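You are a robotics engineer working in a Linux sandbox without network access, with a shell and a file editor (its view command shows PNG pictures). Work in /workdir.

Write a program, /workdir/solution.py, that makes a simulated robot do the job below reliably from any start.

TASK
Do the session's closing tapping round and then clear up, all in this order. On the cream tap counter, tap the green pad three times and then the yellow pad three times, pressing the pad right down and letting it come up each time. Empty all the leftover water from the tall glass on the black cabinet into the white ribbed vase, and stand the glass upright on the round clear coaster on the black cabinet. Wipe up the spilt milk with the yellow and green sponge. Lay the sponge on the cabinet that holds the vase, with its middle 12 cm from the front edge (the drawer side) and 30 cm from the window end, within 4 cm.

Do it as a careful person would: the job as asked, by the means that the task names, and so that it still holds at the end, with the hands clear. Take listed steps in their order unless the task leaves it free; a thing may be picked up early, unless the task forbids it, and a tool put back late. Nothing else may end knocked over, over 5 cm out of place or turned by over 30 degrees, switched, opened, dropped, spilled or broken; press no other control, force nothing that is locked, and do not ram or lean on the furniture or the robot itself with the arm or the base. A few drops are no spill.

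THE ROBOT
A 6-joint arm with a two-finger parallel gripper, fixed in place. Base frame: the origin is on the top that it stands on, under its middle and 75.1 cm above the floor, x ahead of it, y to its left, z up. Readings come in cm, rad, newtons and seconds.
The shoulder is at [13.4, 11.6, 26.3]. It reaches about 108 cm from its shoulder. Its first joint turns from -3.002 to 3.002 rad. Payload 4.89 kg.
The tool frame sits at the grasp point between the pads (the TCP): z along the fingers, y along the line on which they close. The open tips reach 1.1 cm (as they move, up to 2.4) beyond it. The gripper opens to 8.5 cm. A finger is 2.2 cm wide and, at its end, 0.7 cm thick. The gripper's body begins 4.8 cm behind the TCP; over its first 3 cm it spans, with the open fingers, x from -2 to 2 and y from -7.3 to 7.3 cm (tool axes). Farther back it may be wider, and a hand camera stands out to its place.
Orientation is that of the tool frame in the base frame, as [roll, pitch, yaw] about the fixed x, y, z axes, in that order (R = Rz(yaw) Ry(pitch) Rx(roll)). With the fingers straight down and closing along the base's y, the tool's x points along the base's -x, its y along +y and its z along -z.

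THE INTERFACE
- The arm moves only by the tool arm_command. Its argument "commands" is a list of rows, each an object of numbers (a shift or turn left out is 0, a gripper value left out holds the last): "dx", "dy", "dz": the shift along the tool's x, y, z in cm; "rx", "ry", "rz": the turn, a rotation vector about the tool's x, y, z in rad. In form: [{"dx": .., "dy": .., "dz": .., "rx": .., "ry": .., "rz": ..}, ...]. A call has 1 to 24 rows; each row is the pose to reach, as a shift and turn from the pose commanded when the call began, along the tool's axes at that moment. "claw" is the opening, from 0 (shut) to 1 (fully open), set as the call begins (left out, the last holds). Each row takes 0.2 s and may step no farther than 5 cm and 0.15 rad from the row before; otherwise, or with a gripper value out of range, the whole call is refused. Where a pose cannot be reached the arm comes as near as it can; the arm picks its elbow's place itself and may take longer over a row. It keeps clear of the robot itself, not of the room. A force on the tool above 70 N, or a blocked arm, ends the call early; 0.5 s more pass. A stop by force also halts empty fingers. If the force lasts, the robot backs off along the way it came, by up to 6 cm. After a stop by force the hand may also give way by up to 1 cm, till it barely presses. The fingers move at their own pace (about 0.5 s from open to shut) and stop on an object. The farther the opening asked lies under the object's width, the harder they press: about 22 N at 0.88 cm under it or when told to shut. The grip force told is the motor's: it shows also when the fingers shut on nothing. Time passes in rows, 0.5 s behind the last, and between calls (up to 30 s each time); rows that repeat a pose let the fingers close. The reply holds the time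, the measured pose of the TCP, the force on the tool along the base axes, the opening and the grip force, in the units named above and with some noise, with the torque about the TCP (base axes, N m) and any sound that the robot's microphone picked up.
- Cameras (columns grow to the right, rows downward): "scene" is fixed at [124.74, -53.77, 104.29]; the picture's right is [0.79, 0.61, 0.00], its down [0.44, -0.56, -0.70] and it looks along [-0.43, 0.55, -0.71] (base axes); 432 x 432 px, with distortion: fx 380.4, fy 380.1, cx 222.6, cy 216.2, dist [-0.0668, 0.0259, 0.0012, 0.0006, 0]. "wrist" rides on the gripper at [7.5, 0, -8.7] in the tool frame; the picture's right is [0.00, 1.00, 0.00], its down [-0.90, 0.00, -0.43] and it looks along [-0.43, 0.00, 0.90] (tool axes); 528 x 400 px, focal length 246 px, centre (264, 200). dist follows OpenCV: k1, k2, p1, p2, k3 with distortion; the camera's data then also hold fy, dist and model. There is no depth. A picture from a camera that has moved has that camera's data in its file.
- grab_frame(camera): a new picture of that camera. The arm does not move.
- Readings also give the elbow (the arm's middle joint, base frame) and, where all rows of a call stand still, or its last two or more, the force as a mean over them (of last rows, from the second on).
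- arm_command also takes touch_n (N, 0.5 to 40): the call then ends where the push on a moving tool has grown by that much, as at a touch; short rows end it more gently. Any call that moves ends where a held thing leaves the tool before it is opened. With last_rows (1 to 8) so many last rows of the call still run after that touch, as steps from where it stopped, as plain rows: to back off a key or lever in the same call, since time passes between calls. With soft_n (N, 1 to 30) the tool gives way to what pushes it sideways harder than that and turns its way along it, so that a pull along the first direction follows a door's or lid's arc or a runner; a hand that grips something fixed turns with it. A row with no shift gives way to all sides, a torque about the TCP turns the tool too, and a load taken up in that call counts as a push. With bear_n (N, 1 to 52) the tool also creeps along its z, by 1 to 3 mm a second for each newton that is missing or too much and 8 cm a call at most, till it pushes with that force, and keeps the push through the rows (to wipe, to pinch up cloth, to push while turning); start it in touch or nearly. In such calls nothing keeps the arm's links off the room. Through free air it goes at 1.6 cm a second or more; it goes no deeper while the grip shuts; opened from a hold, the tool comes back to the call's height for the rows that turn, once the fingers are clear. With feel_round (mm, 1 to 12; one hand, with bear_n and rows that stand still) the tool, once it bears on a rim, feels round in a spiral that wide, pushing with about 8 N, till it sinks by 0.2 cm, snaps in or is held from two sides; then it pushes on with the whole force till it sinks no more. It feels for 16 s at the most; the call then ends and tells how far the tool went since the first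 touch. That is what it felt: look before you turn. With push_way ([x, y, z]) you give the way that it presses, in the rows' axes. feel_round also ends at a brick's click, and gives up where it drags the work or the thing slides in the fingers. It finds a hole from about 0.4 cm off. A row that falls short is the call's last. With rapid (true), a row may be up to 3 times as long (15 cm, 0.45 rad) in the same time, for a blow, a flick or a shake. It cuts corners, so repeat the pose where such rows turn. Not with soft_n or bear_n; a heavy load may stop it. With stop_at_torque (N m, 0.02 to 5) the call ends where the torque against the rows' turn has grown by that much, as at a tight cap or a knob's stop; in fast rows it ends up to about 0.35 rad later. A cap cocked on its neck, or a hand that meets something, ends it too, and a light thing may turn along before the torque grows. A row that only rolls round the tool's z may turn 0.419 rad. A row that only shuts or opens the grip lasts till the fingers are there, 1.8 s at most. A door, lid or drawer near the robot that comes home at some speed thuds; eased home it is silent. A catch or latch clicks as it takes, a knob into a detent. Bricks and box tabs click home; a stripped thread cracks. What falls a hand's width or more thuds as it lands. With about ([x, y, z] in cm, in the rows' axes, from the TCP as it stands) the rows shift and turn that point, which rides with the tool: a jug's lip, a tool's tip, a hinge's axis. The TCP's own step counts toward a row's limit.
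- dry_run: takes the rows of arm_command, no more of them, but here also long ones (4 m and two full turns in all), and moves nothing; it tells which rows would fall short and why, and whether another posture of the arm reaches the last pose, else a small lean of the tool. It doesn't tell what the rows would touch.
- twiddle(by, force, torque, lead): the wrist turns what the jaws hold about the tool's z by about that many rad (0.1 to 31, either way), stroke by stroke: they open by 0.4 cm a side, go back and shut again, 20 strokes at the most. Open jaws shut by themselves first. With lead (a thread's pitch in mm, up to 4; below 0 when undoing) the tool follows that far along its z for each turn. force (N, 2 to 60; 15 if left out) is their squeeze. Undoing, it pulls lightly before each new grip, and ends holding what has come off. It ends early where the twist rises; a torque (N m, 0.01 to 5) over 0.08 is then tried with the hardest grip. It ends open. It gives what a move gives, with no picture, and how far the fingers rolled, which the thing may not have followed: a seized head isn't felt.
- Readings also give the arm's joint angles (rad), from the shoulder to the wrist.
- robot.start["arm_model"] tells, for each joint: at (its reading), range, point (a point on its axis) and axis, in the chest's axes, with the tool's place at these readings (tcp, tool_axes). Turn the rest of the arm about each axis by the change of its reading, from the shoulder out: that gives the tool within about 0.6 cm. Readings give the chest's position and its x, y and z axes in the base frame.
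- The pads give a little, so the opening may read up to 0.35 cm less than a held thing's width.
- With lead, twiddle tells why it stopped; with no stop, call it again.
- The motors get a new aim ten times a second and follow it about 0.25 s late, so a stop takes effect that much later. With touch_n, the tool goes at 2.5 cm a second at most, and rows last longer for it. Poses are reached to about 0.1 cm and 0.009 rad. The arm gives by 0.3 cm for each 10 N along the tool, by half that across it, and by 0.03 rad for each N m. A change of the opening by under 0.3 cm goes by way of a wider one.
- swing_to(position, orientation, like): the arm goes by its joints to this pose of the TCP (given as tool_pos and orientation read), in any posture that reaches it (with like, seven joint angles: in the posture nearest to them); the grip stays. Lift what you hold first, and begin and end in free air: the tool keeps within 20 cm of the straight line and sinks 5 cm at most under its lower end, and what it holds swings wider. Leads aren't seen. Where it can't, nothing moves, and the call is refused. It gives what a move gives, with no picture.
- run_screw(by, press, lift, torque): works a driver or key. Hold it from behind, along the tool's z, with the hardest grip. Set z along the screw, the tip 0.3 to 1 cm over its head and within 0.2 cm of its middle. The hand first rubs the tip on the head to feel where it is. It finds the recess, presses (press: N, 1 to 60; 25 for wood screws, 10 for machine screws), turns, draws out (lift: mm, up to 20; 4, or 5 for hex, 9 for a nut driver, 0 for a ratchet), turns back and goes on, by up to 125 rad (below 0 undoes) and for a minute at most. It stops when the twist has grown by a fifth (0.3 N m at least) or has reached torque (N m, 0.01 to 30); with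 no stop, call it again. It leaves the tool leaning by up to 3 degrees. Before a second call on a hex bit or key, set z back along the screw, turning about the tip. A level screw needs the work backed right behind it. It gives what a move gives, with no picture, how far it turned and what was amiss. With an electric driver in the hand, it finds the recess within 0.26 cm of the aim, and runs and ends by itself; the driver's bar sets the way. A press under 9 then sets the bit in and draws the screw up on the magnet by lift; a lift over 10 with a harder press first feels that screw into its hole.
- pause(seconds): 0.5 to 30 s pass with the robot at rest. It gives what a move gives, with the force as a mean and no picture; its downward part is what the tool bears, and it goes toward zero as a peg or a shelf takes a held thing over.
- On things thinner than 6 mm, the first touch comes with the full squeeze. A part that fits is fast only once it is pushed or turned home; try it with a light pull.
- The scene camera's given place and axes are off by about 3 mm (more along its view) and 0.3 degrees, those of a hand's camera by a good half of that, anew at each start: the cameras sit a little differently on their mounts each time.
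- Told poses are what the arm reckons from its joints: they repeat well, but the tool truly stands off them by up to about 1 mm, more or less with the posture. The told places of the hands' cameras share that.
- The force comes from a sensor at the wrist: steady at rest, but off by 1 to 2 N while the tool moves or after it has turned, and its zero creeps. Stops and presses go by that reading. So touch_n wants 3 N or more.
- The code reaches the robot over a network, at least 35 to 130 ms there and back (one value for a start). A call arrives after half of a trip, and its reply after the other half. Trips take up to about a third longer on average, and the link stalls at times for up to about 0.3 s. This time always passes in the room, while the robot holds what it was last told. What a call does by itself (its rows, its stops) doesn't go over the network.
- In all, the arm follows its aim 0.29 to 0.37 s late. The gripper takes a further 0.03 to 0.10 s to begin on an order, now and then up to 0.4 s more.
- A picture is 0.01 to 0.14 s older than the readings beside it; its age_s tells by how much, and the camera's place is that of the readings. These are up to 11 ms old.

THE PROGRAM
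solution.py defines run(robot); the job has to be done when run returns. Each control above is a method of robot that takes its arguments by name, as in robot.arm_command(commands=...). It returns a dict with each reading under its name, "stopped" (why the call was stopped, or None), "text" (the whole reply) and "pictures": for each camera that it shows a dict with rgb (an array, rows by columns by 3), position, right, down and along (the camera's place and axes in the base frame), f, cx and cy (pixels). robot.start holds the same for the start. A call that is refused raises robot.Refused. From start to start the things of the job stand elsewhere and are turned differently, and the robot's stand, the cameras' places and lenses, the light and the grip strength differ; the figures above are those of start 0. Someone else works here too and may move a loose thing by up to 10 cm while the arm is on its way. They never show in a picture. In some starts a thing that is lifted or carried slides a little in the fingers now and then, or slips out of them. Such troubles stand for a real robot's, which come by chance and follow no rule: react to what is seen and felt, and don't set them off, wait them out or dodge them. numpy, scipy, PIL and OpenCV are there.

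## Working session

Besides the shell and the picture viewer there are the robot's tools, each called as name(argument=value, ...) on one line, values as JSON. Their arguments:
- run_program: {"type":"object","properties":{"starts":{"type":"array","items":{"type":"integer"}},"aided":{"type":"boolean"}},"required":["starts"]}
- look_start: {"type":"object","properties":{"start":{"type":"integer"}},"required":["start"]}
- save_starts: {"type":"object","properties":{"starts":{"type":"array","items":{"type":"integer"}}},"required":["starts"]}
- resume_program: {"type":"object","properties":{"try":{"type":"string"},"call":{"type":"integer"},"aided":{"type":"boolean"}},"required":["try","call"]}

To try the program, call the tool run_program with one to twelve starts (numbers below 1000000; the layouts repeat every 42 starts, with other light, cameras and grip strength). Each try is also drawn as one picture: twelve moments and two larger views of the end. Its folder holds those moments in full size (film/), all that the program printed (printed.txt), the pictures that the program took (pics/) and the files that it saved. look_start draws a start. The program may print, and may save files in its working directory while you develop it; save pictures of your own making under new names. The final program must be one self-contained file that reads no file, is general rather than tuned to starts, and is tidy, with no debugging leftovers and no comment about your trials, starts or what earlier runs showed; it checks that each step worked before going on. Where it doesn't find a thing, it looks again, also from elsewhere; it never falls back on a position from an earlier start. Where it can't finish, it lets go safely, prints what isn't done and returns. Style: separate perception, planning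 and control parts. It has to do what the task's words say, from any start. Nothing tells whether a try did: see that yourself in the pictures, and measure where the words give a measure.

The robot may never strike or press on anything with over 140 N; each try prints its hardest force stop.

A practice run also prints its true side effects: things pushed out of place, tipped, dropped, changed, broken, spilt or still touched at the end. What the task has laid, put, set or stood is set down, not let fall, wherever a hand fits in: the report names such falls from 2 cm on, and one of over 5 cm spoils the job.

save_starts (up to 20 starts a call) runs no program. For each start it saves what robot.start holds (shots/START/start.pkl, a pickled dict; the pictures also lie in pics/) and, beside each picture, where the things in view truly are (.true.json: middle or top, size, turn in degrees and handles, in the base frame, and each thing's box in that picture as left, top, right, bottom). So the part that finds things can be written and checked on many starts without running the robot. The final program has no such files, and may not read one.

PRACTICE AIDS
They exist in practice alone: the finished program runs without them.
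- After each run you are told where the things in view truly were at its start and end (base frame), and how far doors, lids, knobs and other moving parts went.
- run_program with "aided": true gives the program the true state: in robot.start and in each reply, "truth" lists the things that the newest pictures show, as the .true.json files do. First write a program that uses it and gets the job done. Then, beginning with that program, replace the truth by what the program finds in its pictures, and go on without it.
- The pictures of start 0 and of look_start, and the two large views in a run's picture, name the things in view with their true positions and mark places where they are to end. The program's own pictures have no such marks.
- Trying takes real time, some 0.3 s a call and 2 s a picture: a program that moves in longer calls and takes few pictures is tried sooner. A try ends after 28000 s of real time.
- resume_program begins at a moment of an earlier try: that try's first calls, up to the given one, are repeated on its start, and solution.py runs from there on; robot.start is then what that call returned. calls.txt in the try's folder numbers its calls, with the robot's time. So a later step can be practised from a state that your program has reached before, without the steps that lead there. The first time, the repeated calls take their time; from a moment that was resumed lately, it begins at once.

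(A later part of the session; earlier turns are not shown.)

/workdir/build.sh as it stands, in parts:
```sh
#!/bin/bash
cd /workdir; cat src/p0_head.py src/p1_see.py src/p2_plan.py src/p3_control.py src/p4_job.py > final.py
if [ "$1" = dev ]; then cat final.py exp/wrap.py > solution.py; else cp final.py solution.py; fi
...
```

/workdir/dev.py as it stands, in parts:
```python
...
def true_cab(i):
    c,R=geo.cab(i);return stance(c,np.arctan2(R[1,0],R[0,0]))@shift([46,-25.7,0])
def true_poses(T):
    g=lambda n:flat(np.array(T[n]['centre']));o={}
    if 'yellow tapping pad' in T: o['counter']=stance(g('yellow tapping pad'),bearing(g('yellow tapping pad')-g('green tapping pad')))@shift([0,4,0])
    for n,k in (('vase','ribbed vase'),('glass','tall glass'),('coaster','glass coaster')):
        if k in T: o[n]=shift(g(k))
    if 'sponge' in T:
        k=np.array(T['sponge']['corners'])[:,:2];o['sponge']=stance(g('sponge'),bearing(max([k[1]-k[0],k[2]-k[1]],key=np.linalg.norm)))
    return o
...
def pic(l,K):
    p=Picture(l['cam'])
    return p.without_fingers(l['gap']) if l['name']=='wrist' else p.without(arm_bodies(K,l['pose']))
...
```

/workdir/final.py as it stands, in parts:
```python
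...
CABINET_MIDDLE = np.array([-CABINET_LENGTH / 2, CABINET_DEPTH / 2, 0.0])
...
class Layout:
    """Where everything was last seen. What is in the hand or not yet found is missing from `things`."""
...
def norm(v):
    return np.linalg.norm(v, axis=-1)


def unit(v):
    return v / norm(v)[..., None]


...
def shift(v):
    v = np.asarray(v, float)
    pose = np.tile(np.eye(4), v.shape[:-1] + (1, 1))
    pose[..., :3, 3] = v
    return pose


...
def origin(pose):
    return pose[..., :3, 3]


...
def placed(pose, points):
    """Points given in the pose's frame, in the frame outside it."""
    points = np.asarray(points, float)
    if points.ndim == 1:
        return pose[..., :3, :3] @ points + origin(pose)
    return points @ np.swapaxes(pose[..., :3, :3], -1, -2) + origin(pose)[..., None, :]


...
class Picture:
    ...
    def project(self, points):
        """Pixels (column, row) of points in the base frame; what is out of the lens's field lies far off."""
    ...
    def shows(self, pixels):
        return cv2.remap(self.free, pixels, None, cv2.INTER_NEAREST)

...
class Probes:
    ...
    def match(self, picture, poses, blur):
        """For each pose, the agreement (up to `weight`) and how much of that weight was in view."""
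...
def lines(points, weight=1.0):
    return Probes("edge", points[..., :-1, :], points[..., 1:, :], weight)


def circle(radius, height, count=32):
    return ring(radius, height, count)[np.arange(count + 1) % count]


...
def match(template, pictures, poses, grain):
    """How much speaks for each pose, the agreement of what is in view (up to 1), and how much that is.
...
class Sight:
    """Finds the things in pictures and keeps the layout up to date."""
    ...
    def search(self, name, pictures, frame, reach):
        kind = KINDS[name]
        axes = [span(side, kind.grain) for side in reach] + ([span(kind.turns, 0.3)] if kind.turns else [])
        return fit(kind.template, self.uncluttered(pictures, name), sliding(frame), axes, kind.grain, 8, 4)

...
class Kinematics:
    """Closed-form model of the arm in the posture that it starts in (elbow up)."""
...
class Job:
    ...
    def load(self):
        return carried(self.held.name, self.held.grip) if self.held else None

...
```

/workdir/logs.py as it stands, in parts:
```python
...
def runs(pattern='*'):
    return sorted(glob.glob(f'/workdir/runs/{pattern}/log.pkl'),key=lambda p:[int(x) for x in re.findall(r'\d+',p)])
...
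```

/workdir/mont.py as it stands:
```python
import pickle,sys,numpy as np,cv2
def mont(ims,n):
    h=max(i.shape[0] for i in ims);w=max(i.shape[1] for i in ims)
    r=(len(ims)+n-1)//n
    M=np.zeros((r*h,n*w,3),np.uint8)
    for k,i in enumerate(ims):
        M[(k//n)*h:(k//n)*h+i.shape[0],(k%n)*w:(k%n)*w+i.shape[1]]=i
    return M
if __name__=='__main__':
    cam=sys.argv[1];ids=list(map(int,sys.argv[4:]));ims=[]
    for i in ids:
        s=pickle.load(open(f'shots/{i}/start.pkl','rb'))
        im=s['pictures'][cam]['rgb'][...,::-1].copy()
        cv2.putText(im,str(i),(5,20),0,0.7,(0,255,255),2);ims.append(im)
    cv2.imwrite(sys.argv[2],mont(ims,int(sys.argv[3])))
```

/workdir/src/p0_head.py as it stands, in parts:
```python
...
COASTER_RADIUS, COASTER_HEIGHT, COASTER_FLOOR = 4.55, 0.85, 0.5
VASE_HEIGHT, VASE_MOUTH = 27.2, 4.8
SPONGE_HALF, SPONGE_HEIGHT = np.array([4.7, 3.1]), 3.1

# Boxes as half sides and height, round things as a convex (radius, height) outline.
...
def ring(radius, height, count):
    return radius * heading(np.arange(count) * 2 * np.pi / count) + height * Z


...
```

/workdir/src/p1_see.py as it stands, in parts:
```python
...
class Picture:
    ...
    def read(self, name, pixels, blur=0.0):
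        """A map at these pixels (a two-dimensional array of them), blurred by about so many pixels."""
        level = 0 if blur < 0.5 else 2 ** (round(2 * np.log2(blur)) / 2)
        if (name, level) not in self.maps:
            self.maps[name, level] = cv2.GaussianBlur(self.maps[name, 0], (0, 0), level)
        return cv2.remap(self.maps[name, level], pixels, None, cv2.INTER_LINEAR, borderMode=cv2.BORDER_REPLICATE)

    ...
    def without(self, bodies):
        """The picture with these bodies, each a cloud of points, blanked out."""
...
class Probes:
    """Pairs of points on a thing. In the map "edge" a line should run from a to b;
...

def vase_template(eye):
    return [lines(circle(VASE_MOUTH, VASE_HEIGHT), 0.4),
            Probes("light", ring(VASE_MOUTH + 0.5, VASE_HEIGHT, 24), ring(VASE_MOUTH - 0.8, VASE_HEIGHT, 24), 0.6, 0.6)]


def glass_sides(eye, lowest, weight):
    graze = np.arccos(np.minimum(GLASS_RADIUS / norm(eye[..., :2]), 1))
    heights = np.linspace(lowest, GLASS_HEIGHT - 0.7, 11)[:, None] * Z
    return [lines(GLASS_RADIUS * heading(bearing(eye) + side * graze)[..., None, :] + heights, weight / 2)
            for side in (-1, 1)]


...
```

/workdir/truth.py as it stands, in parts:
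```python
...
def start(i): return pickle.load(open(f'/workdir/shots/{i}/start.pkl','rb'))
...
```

```bash
cd /workdir; cat > exp/t_survey.py <<'E'
# offline replay of the survey on logged pictures
from dev import *
import sys,re
K0={}
def kin(n):
    return Kinematics(truth.start(n%42))
for p in logs.runs(sys.argv[1]):
    L=logs.load(p);n=int(re.findall(r'start(\d+)',p)[0]);K=kin(n)
    if not L[0]['tag'].startswith('survey') or len(L)<9: continue
    T=true_poses(truth.load(n%42));cab=true_cab(n%42)
    P=[pic(l,K) for l in L[:8]]
    lay=Layout();S=Sight(lay);lay.cabinet=L[8]['layout']['cabinet'];lay.things={k:v for k,v in T.items()};lay.milk=L[8]['layout']['milk']
    o=[]
    for name in sys.argv[2].split(','):
      for lab,pp in (('start',P[:2]),('tour',P[2:]),('all',P)):
        f=S.search(name,pp,lay.cabinet@shift(CABINET_MIDDLE),(43,24))
        o.append('%s %s err %4.1f sup %.2f agr %.2f shown %.2f |'%(name,lab,norm(origin(f.pose)-origin(T[name])),f.support,f.agreement,f.shown))
    print(logs.name(p),*o,flush=True)
E
./py exp/t_survey.py '03[289]*' vase
```

```text
032_start1 vase start err  1.3 sup 0.77 agr 0.81 shown 1.00 | vase tour err  1.3 sup 1.42 agr 0.83 shown 3.00 | vase all err  1.3 sup 1.66 agr 0.84 shown 4.00 |
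032_start17 vase start err  1.2 sup 0.86 agr 0.90 shown 1.00 | vase tour err  1.3 sup 1.30 agr 0.91 shown 2.11 | vase all err  1.3 sup 1.60 agr 0.92 shown 3.11 |
032_start20 vase start err  0.6 sup 0.74 agr 0.78 shown 1.00 | vase tour err  0.7 sup 1.36 agr 0.79 shown 3.05 | vase all err  0.7 sup 1.58 agr 0.80 shown 4.05 |
032_start29 vase start err  0.5 sup 0.89 agr 0.93 shown 1.00 | vase tour err  0.5 sup 1.55 agr 0.96 shown 2.70 | vase all err  0.5 sup 1.83 agr 0.96 shown 3.70 |
032_start35 vase start err  0.4 sup 1.25 agr 0.91 shown 2.00 | vase tour err  0.5 sup 1.07 agr 0.90 shown 1.51 | vase all err  0.4 sup 1.69 agr 0.91 shown 3.51 |
032_start37 vase start err  0.7 sup 0.86 agr 0.89 shown 1.00 | vase tour err  0.7 sup 1.54 agr 0.86 shown 3.31 | vase all err  0.7 sup 1.80 agr 0.88 shown 4.31 |
032_start52 vase start err  1.0 sup 0.86 agr 0.90 shown 1.00 | vase tour err  1.0 sup 0.66 agr 0.89 shown 0.62 | vase all err  1.0 sup 1.15 agr 0.92 shown 1.62 |
032_start57 vase start err  1.2 sup 0.73 agr 0.77 shown 1.00 | vase tour err  1.1 sup 1.36 agr 0.77 shown 3.24 | vase all err  1.2 sup 1.58 agr 0.77 shown 4.25 |
032_start60 vase start err  0.4 sup 0.81 agr 0.82 shown 1.05 | vase tour err  0.4 sup 1.53 agr 0.89 shown 3.04 | vase all err  0.4 sup 1.76 agr 0.88 shown 4.09 |
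032_start61 vase start err  1.5 sup 0.69 agr 0.72 shown 1.00 | vase tour err  1.5 sup 1.28 agr 0.75 shown 3.00 | vase all err  1.5 sup 1.49 agr 0.75 shown 4.00 |
032_start65 vase start err  0.1 sup 0.81 agr 0.84 shown 1.00 | vase tour err  0.1 sup 1.59 agr 0.88 shown 3.31 | vase all err  0.1 sup 1.81 agr 0.88 shown 4.31 |
032_start82 vase start err  1.1 sup 0.73 agr 0.76 shown 1.00 | vase tour err  1.1 sup 1.34 agr 0.79 shown 3.00 | vase all err  1.1 sup 1.56 agr 0.79 shown 4.00 |
038_start14 vase start err  0.3 sup 0.83 agr 0.87 shown 1.00 | vase tour err  0.2 sup 1.52 agr 0.87 shown 3.14 | vase all err  0.2 sup 1.77 agr 0.88 shown 4.14 |
038_start17 vase start err  1.2 sup 0.86 agr 0.90 shown 1.00 | vase tour err  1.2 sup 1.30 agr 0.91 shown 2.11 | vase all err  1.2 sup 1.60 agr 0.92 shown 3.11 |
038_start22 vase start err  0.6 sup 0.89 agr 0.93 shown 1.00 | vase tour err  0.4 sup 1.68 agr 0.90 shown 3.54 | vase all err  0.5 sup 1.93 agr 0.91 shown 4.54 |
038_start34 vase start err  0.6 sup 0.88 agr 0.91 shown 1.00 | vase tour err  0.4 sup 1.57 agr 0.93 shown 2.91 | vase all err  0.6 sup 1.83 agr 0.95 shown 3.85 |
038_start35 vase start err  0.4 sup 1.25 agr 0.91 shown 2.00 | vase tour err  0.6 sup 1.09 agr 0.90 shown 1.56 | vase all err  0.4 sup 1.69 agr 0.91 shown 3.51 |
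038_start37 vase start err  0.7 sup 0.86 agr 0.89 shown 1.00 | vase tour err  0.7 sup 1.54 agr 0.86 shown 3.31 | vase all err  0.7 sup 1.80 agr 0.88 shown 4.31 |
038_start52 vase start err  1.0 sup 0.86 agr 0.90 shown 1.00 | vase tour err  1.1 sup 0.72 agr 0.88 shown 0.74 | vase all err  1.1 sup 1.17 agr 0.91 shown 1.74 |
038_start60 vase start err  0.4 sup 0.81 agr 0.82 shown 1.05 | vase tour err  0.4 sup 1.53 agr 0.89 shown 3.05 | vase all err  0.4 sup 1.76 agr 0.88 shown 4.10 |
038_start61 vase start err  1.5 sup 0.69 agr 0.72 shown 1.00 | vase tour err  1.5 sup 1.28 agr 0.75 shown 3.00 | vase all err  1.5 sup 1.49 agr 0.75 shown 4.00 |
038_start82 vase start err  1.1 sup 0.73 agr 0.76 shown 1.00 | vase tour err  1.1 sup 1.34 agr 0.79 shown 3.00 | vase all err  1.1 sup 1.56 agr 0.79 shown 4.00 |
039_start1008 vase start err  0.6 sup 0.85 agr 0.89 shown 1.00 | vase tour err  0.7 sup 1.57 agr 0.92 shown 3.00 | vase all err  0.7 sup 1.83 agr 0.93 shown 4.00 |
039_start1109 vase start err  0.5 sup 0.87 agr 0.91 shown 1.00 | vase tour err  0.5 sup 1.64 agr 0.92 shown 3.29 | vase all err  0.5 sup 1.89 agr 0.92 shown 4.29 |
039_start1210 vase start err  0.3 sup 0.87 agr 0.86 shown 1.11 | vase tour err  0.2 sup 0.80 agr 0.83 shown 1.00 | vase all err  0.3 sup 1.23 agr 0.87 shown 2.11 |
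039_start1311 vase start err  0.2 sup 0.86 agr 0.90 shown 1.00 | vase tour err  0.2 sup 1.58 agr 0.93 shown 3.00 | vase all err  0.2 sup 1.84 agr 0.93 shown 4.00 |
039_start1412 vase start err  0.3 sup 0.91 agr 0.78 shown 1.43 | vase tour err  0.5 sup 1.60 agr 0.94 shown 3.00 | vase all err  0.5 sup 1.84 agr 0.89 shown 4.38 |
039_start1513 vase start err  0.5 sup 0.76 agr 0.79 shown 1.00 | vase tour err  0.5 sup 1.40 agr 0.82 shown 3.00 | vase all err  0.5 sup 1.63 agr 0.82 shown 4.00 |
039_start1614 vase start err  0.7 sup 0.85 agr 0.88 shown 1.00 | vase tour err 17.2 sup 0.85 agr 0.50 shown 3.00 | vase all err  0.7 sup 1.24 agr 0.92 shown 1.90 |
039_start1715 vase start err  2.4 sup 0.77 agr 0.57 shown 1.95 | vase tour err  2.6 sup 0.91 agr 0.74 shown 1.60 | vase all err  2.5 sup 1.20 agr 0.65 shown 3.51 |
039_start1816 vase start err  0.3 sup 0.86 agr 0.90 shown 1.00 | vase tour err  0.2 sup 1.58 agr 0.93 shown 3.00 | vase all err  0.2 sup 1.84 agr 0.93 shown 4.00 |
039_start1917 vase start err  0.4 sup 0.86 agr 0.89 shown 1.00 | vase tour err  0.4 sup 1.61 agr 0.92 shown 3.17 | vase all err  0.4 sup 1.86 agr 0.92 shown 4.17 |
039_start2018 vase start err  0.5 sup 0.94 agr 0.79 shown 1.52 | vase tour err  0.5 sup 1.26 agr 0.74 shown 3.00 | vase all err  0.5 sup 1.61 agr 0.76 shown 4.53 |
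039_start2119 vase start err  0.3 sup 0.85 agr 0.89 shown 1.00 | vase tour err  0.2 sup 0.55 agr 0.87 shown 0.46 | vase all err  0.3 sup 1.07 agr 0.91 shown 1.46 |
```

```bash
cd /workdir; cat > exp/t_belly.py <<'E'
from dev import *
import sys,re
def belly(eye,z0,a,c,swell=1.0,n=33):
    mid=z0*Z;axes=np.array([a,a,c])
    s=(eye-mid)/axes;far=np.maximum(norm(s),1.01)[...,None,None];t=unit(s)
    side=unit(np.cross(Z,t));up=np.cross(t,side);an=np.linspace(0,2*np.pi,n)[:,None]
    return mid+swell*axes*(t[...,None,:]/far+np.sqrt(1-far**-2)*(np.cos(an)*side[...,None,:]+np.sin(an)*up[...,None,:]))
D=[]
for p in logs.runs('03[89]*'):
    L=logs.load(p);n=int(re.findall(r'start(\d+)',p)[0]);K=Kinematics(truth.start(n%42));T=true_poses(truth.load(n%42))
    for i,l in enumerate(L):
        if l['name']=='wrist' and (i<8 or 'empty_glass' in l['tag'] or 'sponge' in l['tag']) and i%2==0: D.append((pic(l,K),T['vase'],l))
print(len(D))
best=[]
for z0 in (14.5,15,15.5,16,16.5):
  for a in (10.4,10.7,11.0,11.3):
    for c in (12,13,14,15):
        tot=np.zeros(2)
        for P,v,l in D[::3]:
            eye=P.eye-origin(v)
            tot+=lines(belly(eye,z0,a,c)).match(P,v[None],1.0)[:,0]
        best.append((tot[0]/tot[1],z0,a,c))
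print(sorted(best)[-8:])
_,z0,a,c=max(best)
import mont
ims=[]
for P,v,l in D[:60]:
    im=l['cam']['rgb'][...,::-1].copy();q=P.project(placed(v,belly(P.eye-origin(v),z0,a,c,n=65)))
    if P.shows(q[None]).mean()<0.3: continue
    for u in q: cv2.circle(im,tuple(int(round(x)) for x in u),1,(0,0,255),-1)
    ims.append(im)
cv2.imwrite('tmp/a.png',mont.mont(ims[:12],4))
E
./py exp/t_belly.py
```

```text
201
[(np.float64(0.36714386628739826), 16.5, 11.3, 12), (np.float64(0.37203945743713324), 15.5, 11.3, 13), (np.float64(0.37242950486165144), 14.5, 10.4, 14), (np.float64(0.3736676404022035), 16, 11.0, 13), (np.float64(0.3747299830069706), 15.5, 10.7, 13), (np.float64(0.38282274351261103), 15, 10.4, 14), (np.float64(0.4087970717335647), 15.5, 11.0, 13), (np.float64(0.4124172876186916), 15, 10.7, 14)]
```

View /workdir/tmp/a.png

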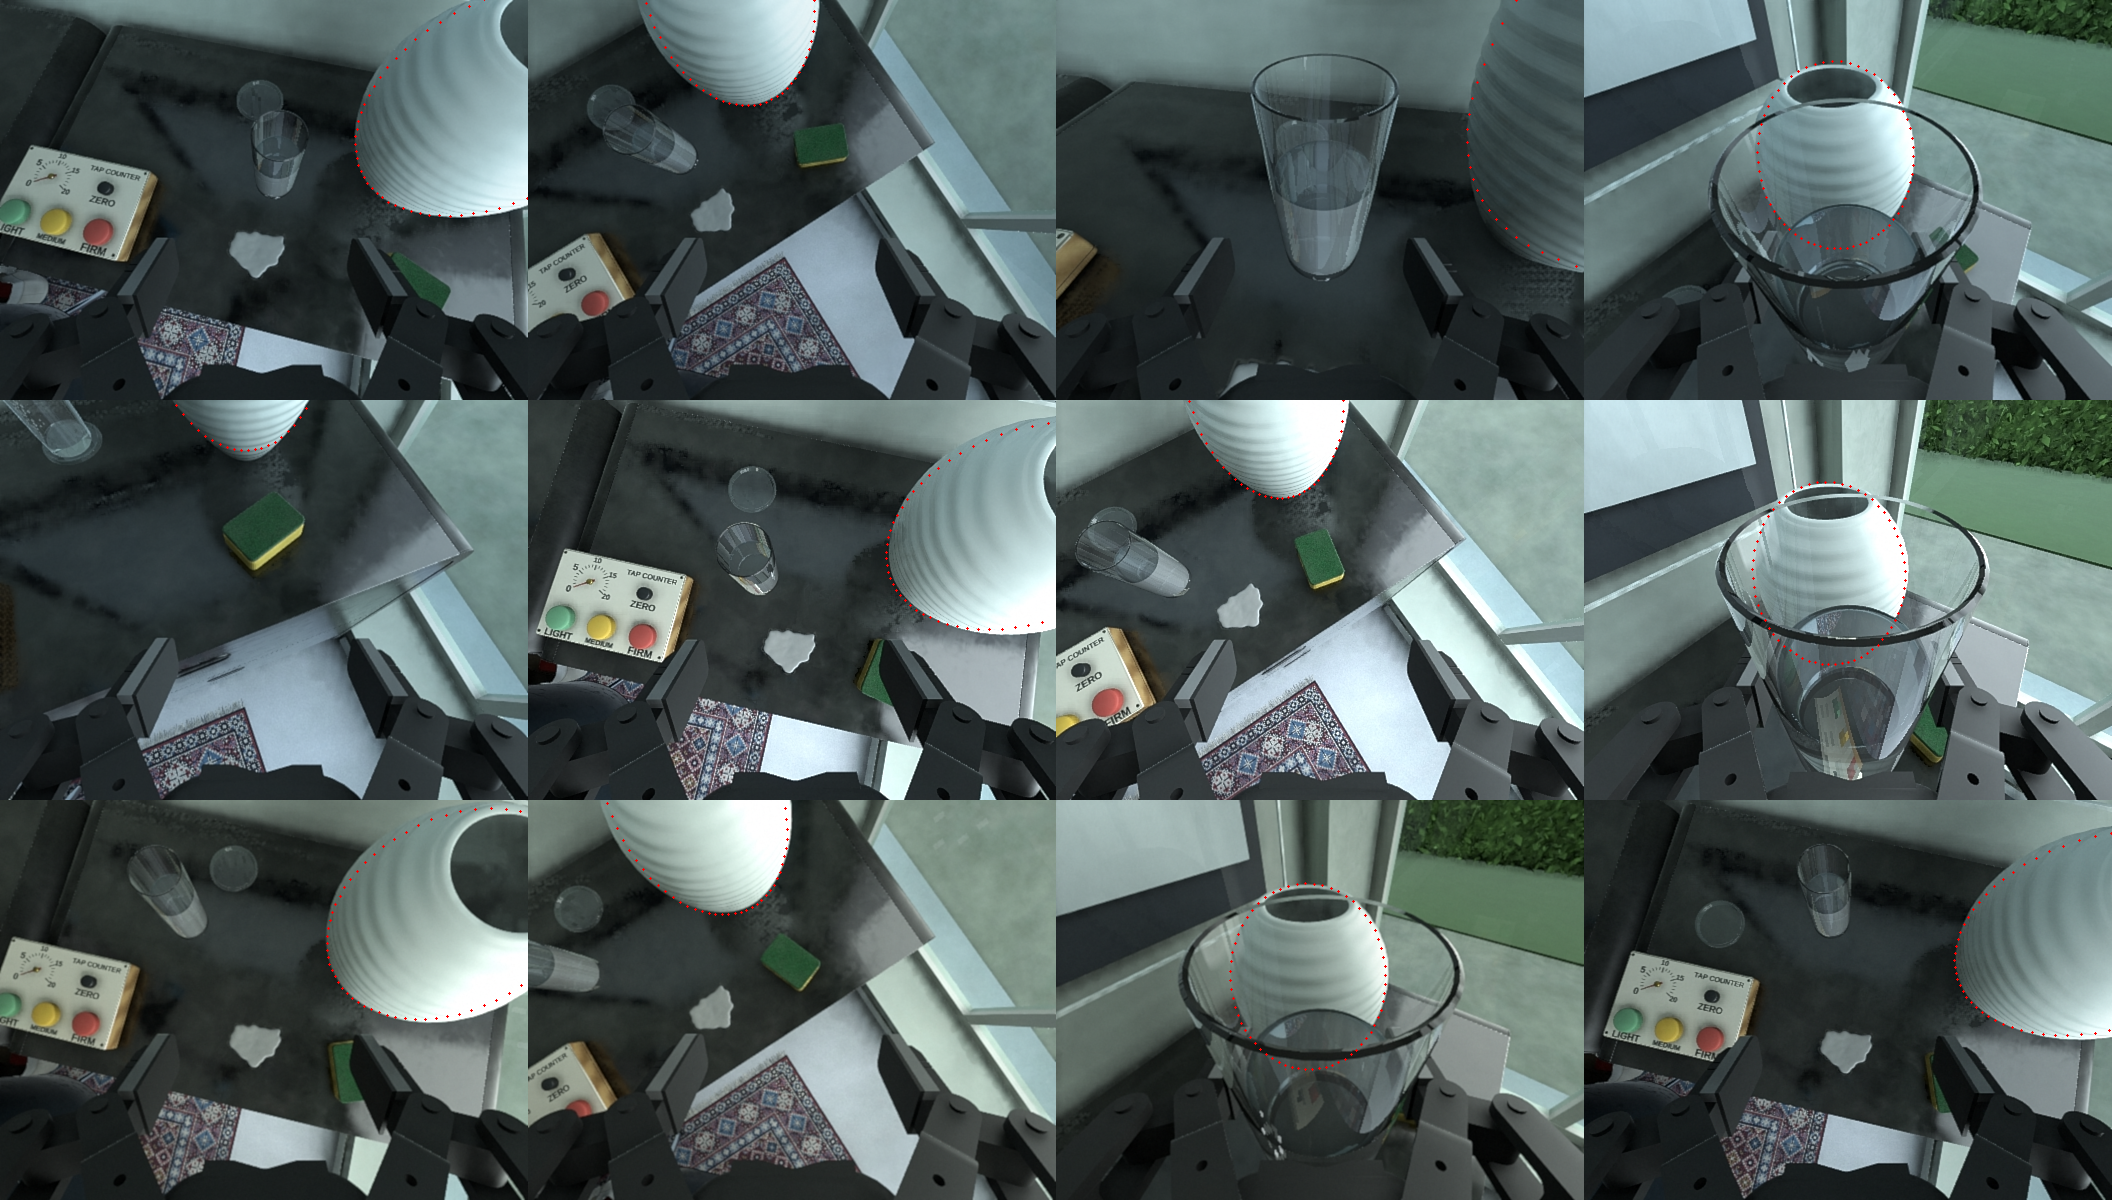

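```bash
cd /workdir; python3 - <<'E'
s=open('src/p1_see.py').read()
old=s[s.index("def vase_template(eye):"):s.index("def glass_sides(")]
new='''def belly_outline(eye, swell):
    """The lower part of the outline of the vase's belly, taken as a spheroid and enlarged by `swell`."""
    seen_from = (eye - BELLY_MIDDLE)[..., None, :] / BELLY_HALF
    far, towards = np.maximum(norm(seen_from), 1.1)[..., None], unit(seen_from)
    side, angles = unit(np.cross(Z, towards)), np.linspace(0.3, -np.pi - 0.3, 21)[:, None]
    outward = np.cos(angles) * side + np.sin(angles) * np.cross(towards, side)
    return BELLY_MIDDLE + swell * BELLY_HALF * (towards / far + np.sqrt(1 - far ** -2) * outward)


def vase_template(eye):
    lip, hole = (ring(VASE_MOUTH + width, VASE_HEIGHT, 24) for width in (0.5, -0.8))
    return [lines(circle(VASE_MOUTH, VASE_HEIGHT), 0.28), Probes("light", lip, hole, 0.42, 0.6),
            lines(belly_outline(eye, 1.0), 0.1),
            Probes("light", belly_outline(eye, 0.94), belly_outline(eye, 1.06), 0.2, 0.5)]


'''
s=s.replace(old,new)
open('src/p1_see.py','w').write(s)
s=open('src/p0_head.py').read()
s=s.replace("VASE_HEIGHT, VASE_MOUTH = 27.2, 4.8\n","VASE_HEIGHT, VASE_MOUTH = 27.2, 4.8\nBELLY_MIDDLE, BELLY_HALF = np.array([0.0, 0.0, 15.0]), np.array([10.75, 10.75, 14.0])\n")
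open('src/p0_head.py','w').write(s)
E
cat > exp/t_survey.py <<'E'
# offline replay of the survey on logged pictures
from dev import *
import sys,re
R={}
for p in logs.runs(sys.argv[1]):
    L=logs.load(p);n=int(re.findall(r'start(\d+)',p)[0]);K=Kinematics(truth.start(n%42))
    if not L[0]['tag'].startswith('survey') or len(L)<9: continue
    T=true_poses(truth.load(n%42));cab=true_cab(n%42)
    P=[pic(l,K) for l in L[:8]]
    lay=Layout();S=Sight(lay);lay.cabinet=L[8]['layout']['cabinet'];lay.things={k:v for k,v in T.items()};lay.milk=L[8]['layout']['milk']
    for name in sys.argv[2].split(','):
      o=[]
      for lab,pp in (('start',P[:2]),('tour',P[2:]),('all',P),('B',[P[i] for i in (0,2,4,6)])):
        f=S.search(name,pp,lay.cabinet@shift(CABINET_MIDDLE),(43,24));e=norm(origin(f.pose)-origin(T[name]))
        o.append('%s e %4.1f s %.2f a %.2f n %.2f |'%(lab,e,f.support,f.agreement,f.shown));R.setdefault((name,lab),[]).append((e,f.support/max(1,f.shown)**.25,f.agreement))
      if name=='vase':
        for l in L:
            if l['name']=='wrist' and l['tag']=='empty_glass/approach':
                f=S.search(name,[pic(l,K).without([])],l['layout']['things']['vase'],(13,13));e=norm(origin(f.pose)-origin(T[name]));o.append('trk %.1f s %.2f'%(e,f.support));R.setdefault((name,'trk'),[]).append((e,f.support,f.agreement))
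      print(logs.name(p),name,*o,flush=True)
for k,v in R.items():
    v=np.array(v);print(k,'err mean %.2f max %.1f | proof min %.2f | agr min %.2f'%(v[:,0].mean(),v[:,0].max(),v[:,1].min(),v[:,2].min()))
E
(./py exp/t_survey.py '03[89]*' vase > tmp/s1.txt &  ./py exp/t_survey.py '03[89]*' counter,sponge,glass,coaster > tmp/s2.txt; wait); cat tmp/s1.txt; tail -16 tmp/s2.txt
```

```text
038_start14 vase start e  0.3 s 0.85 a 0.82 n 1.14 | tour e  0.2 s 1.63 a 0.86 n 3.66 | all e  0.2 s 1.87 a 0.86 n 4.80 | B e  0.1 s 1.03 a 0.82 n 1.68 | trk 0.3 s 0.70 trk 0.2 s 0.58
038_start17 vase start e  1.2 s 0.77 a 0.70 n 1.30 | tour e  1.0 s 1.18 a 0.76 n 2.50 | all e  1.1 s 1.44 a 0.75 n 3.78 | B e  0.9 s 0.83 a 0.68 n 1.59 | trk 0.4 s 0.62 trk 0.4 s 0.51
038_start22 vase start e  0.6 s 0.92 a 0.91 n 1.10 | tour e  0.4 s 1.72 a 0.87 n 3.97 | all e  0.5 s 1.98 a 0.89 n 5.05 | B e  0.1 s 1.12 a 0.81 n 2.01 | trk 0.5 s 0.66 trk 0.2 s 0.56
038_start34 vase start e  0.6 s 0.90 a 0.88 n 1.11 | tour e  0.4 s 1.58 a 0.89 n 3.25 | all e  0.4 s 1.84 a 0.89 n 4.36 | B e  0.3 s 0.99 a 0.83 n 1.52 | trk 0.3 s 0.68 trk 0.2 s 0.60
038_start35 vase start e  0.4 s 1.14 a 0.82 n 2.00 | tour e  0.4 s 1.09 a 0.84 n 1.77 | all e  0.4 s 1.61 a 0.84 n 3.77 | B e  0.4 s 1.01 a 0.83 n 1.57 | trk 0.2 s 0.68 trk 0.5 s 0.47
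038_start37 vase start e  0.7 s 0.80 a 0.78 n 1.14 | tour e  0.7 s 1.54 a 0.84 n 3.44 | all e  0.7 s 1.77 a 0.83 n 4.58 | B e  0.2 s 0.92 a 0.74 n 1.64 | trk 0.4 s 0.65 trk 0.3 s 0.58 trk 0.2 s 0.66 trk 0.4 s 0.41
038_start52 vase start e  0.9 s 0.77 a 0.73 n 1.18 | tour e  0.6 s 0.90 a 0.79 n 1.37 | all e  0.7 s 1.20 a 0.77 n 2.55 | B e  0.6 s 0.90 a 0.77 n 1.45 | trk 0.5 s 0.68 trk 0.4 s 0.68 trk 0.2 s 0.41 trk 0.4 s 0.69 trk 0.3 s 0.44
038_start60 vase start e  0.3 s 0.82 a 0.74 n 1.33 | tour e  0.4 s 1.60 a 0.87 n 3.50 | all e  0.4 s 1.82 a 0.83 n 4.87 | B e  0.4 s 0.99 a 0.81 n 1.58 | trk 0.3 s 0.68 trk 0.4 s 0.57 trk 0.2 s 0.71 trk 0.4 s 0.45
038_start61 vase start e  1.5 s 0.70 a 0.71 n 1.04 | tour e  1.5 s 1.29 a 0.71 n 3.43 | all e  1.5 s 1.50 a 0.72 n 4.47 | B e  0.9 s 0.74 a 0.63 n 1.47 | trk 0.2 s 0.73 trk 0.1 s 0.67 trk 0.3 s 0.44
038_start82 vase start e  1.0 s 0.78 a 0.78 n 1.09 | tour e  1.0 s 1.35 a 0.73 n 3.47 | all e  1.0 s 1.59 a 0.75 n 4.56 | B e  0.7 s 0.73 a 0.63 n 1.45 | trk 0.3 s 0.65 trk 0.2 s 0.70 trk 0.4 s 0.50
039_start1008 vase start e  0.7 s 0.84 a 0.79 n 1.22 | tour e  0.4 s 1.62 a 0.89 n 3.43 | all e  0.5 s 1.85 a 0.87 n 4.65 | B e  0.4 s 0.99 a 0.83 n 1.51 | trk 0.2 s 0.67 trk 0.2 s 0.51
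039_start1109 vase start e  0.5 s 0.82 a 0.74 n 1.30 | tour e  0.5 s 1.65 a 0.87 n 3.72 | all e  0.5 s 1.87 a 0.84 n 5.02 | B e  0.3 s 1.00 a 0.78 n 1.72 | trk 0.7 s 0.73 trk 0.3 s 0.69 trk 0.4 s 0.45
039_start1210 vase start e  0.3 s 0.86 a 0.78 n 1.29 | tour e  0.2 s 0.99 a 0.77 n 1.77 | all e  0.2 s 1.34 a 0.78 n 3.04 | B e  0.2 s 0.93 a 0.78 n 1.51 | trk 0.2 s 0.69 trk 0.3 s 0.54
039_start1311 vase start e  0.1 s 0.81 a 0.73 n 1.30 | tour e  0.2 s 1.58 a 0.88 n 3.30 | all e  0.2 s 1.80 a 0.85 n 4.60 | B e  0.1 s 1.00 a 0.85 n 1.45 | trk 0.1 s 0.66 trk 0.1 s 0.39
039_start1412 vase start e  0.3 s 0.85 a 0.70 n 1.58 | tour e  0.5 s 1.64 a 0.90 n 3.39 | all e  0.6 s 1.85 a 0.84 n 4.92 | B e  0.4 s 0.97 a 0.85 n 1.39 | trk 0.1 s 0.65 trk 0.2 s 0.55
039_start1513 vase start e  0.4 s 0.76 a 0.69 n 1.30 | tour e  0.4 s 1.51 a 0.83 n 3.37 | all e  0.4 s 1.71 a 0.80 n 4.67 | B e  0.3 s 0.89 a 0.79 n 1.37 | trk 0.2 s 0.65 trk 0.2 s 0.57
039_start1614 vase start e  0.7 s 0.76 a 0.70 n 1.26 | tour e  0.2 s 0.75 a 0.71 n 1.20 | all e  0.5 s 1.09 a 0.70 n 2.49 | B e  0.2 s 0.89 a 0.74 n 1.52 |
039_start1715 vase start e  2.4 s 0.74 a 0.55 n 1.91 | tour e  2.3 s 0.89 a 0.60 n 2.30 | all e  2.4 s 1.18 a 0.58 n 4.23 | B e  2.4 s 0.66 a 0.52 n 1.68 | trk 0.1 s 0.71 trk 0.1 s 0.72 trk 0.1 s 0.48
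039_start1816 vase start e  0.3 s 0.86 a 0.89 n 1.00 | tour e  0.2 s 1.65 a 0.90 n 3.45 | all e  0.3 s 1.90 a 0.91 n 4.45 | B e  0.2 s 1.01 a 0.86 n 1.45 | trk 0.5 s 0.61 trk 0.2 s 0.42 trk 0.2 s 0.69 trk 0.2 s 0.41
039_start1917 vase start e  0.3 s 0.82 a 0.77 n 1.21 | tour e  0.4 s 1.66 a 0.88 n 3.64 | all e  0.4 s 1.88 a 0.86 n 4.87 | B e  0.4 s 1.06 a 0.84 n 1.69 | trk 0.7 s 0.62 trk 0.4 s 0.44
039_start2018 vase start e  0.6 s 0.92 a 0.75 n 1.59 | tour e  0.4 s 1.42 a 0.78 n 3.45 | all e  0.5 s 1.72 a 0.77 n 5.03 | B e  0.4 s 0.91 a 0.76 n 1.51 | trk 0.3 s 0.70 trk 0.1 s 0.60
039_start2119 vase start e  0.3 s 0.76 a 0.77 n 1.07 | tour e  0.2 s 0.91 a 0.80 n 1.41 | all e  0.3 s 1.23 a 0.80 n 2.48 | B e  0.2 s 0.96 a 0.81 n 1.48 | trk 0.4 s 0.66 trk 0.3 s 0.53
('vase', 'start') err mean 0.66 max 2.4 | proof min 0.63 | agr min 0.55
('vase', 'tour') err mean 0.57 max 2.3 | proof min 0.72 | agr min 0.60
('vase', 'all') err mean 0.61 max 2.4 | proof min 0.82 | agr min 0.58
('vase', 'B') err mean 0.48 max 2.4 | proof min 0.58 | agr min 0.52
('vase', 'trk') err mean 0.29 max 0.7 | proof min 0.39 | agr min 0.55
('counter', 'start') err mean 0.43 max 0.9 | proof min 0.78 | agr min 0.67
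('counter', 'tour') err mean 0.39 max 1.1 | proof min 0.94 | agr min 0.63
('counter', 'all') err mean 0.38 max 1.0 | proof min 1.05 | agr min 0.65
('counter', 'B') err mean 0.28 max 0.6 | proof min 0.89 | agr min 0.68
('sponge', 'start') err mean 0.50 max 0.9 | proof min 0.42 | agr min 0.37
('sponge', 'tour') err mean 0.45 max 2.3 | proof min 0.69 | agr min 0.49
('sponge', 'all') err mean 0.47 max 2.3 | proof min 0.72 | agr min 0.46
('sponge', 'B') err mean 0.24 max 0.5 | proof min 0.58 | agr min 0.50
('glass', 'start') err mean 0.52 max 1.5 | proof min 0.34 | agr min 0.29
('glass', 'tour') err mean 0.33 max 0.6 | proof min 0.55 | agr min 0.40
('glass', 'all') err mean 0.31 max 0.6 | proof min 0.53 | agr min 0.37
('glass', 'B') err mean 0.29 max 0.6 | proof min 0.56 | agr min 0.41
('coaster', 'start') err mean 0.39 max 0.8 | proof min 0.58 | agr min 0.52
('coaster', 'tour') err mean 0.39 max 1.4 | proof min 0.85 | agr min 0.64
('coaster', 'all') err mean 0.36 max 1.4 | proof min 0.81 | agr min 0.61
('coaster', 'B') err mean 0.29 max 0.8 | proof min 0.71 | agr min 0.60
```

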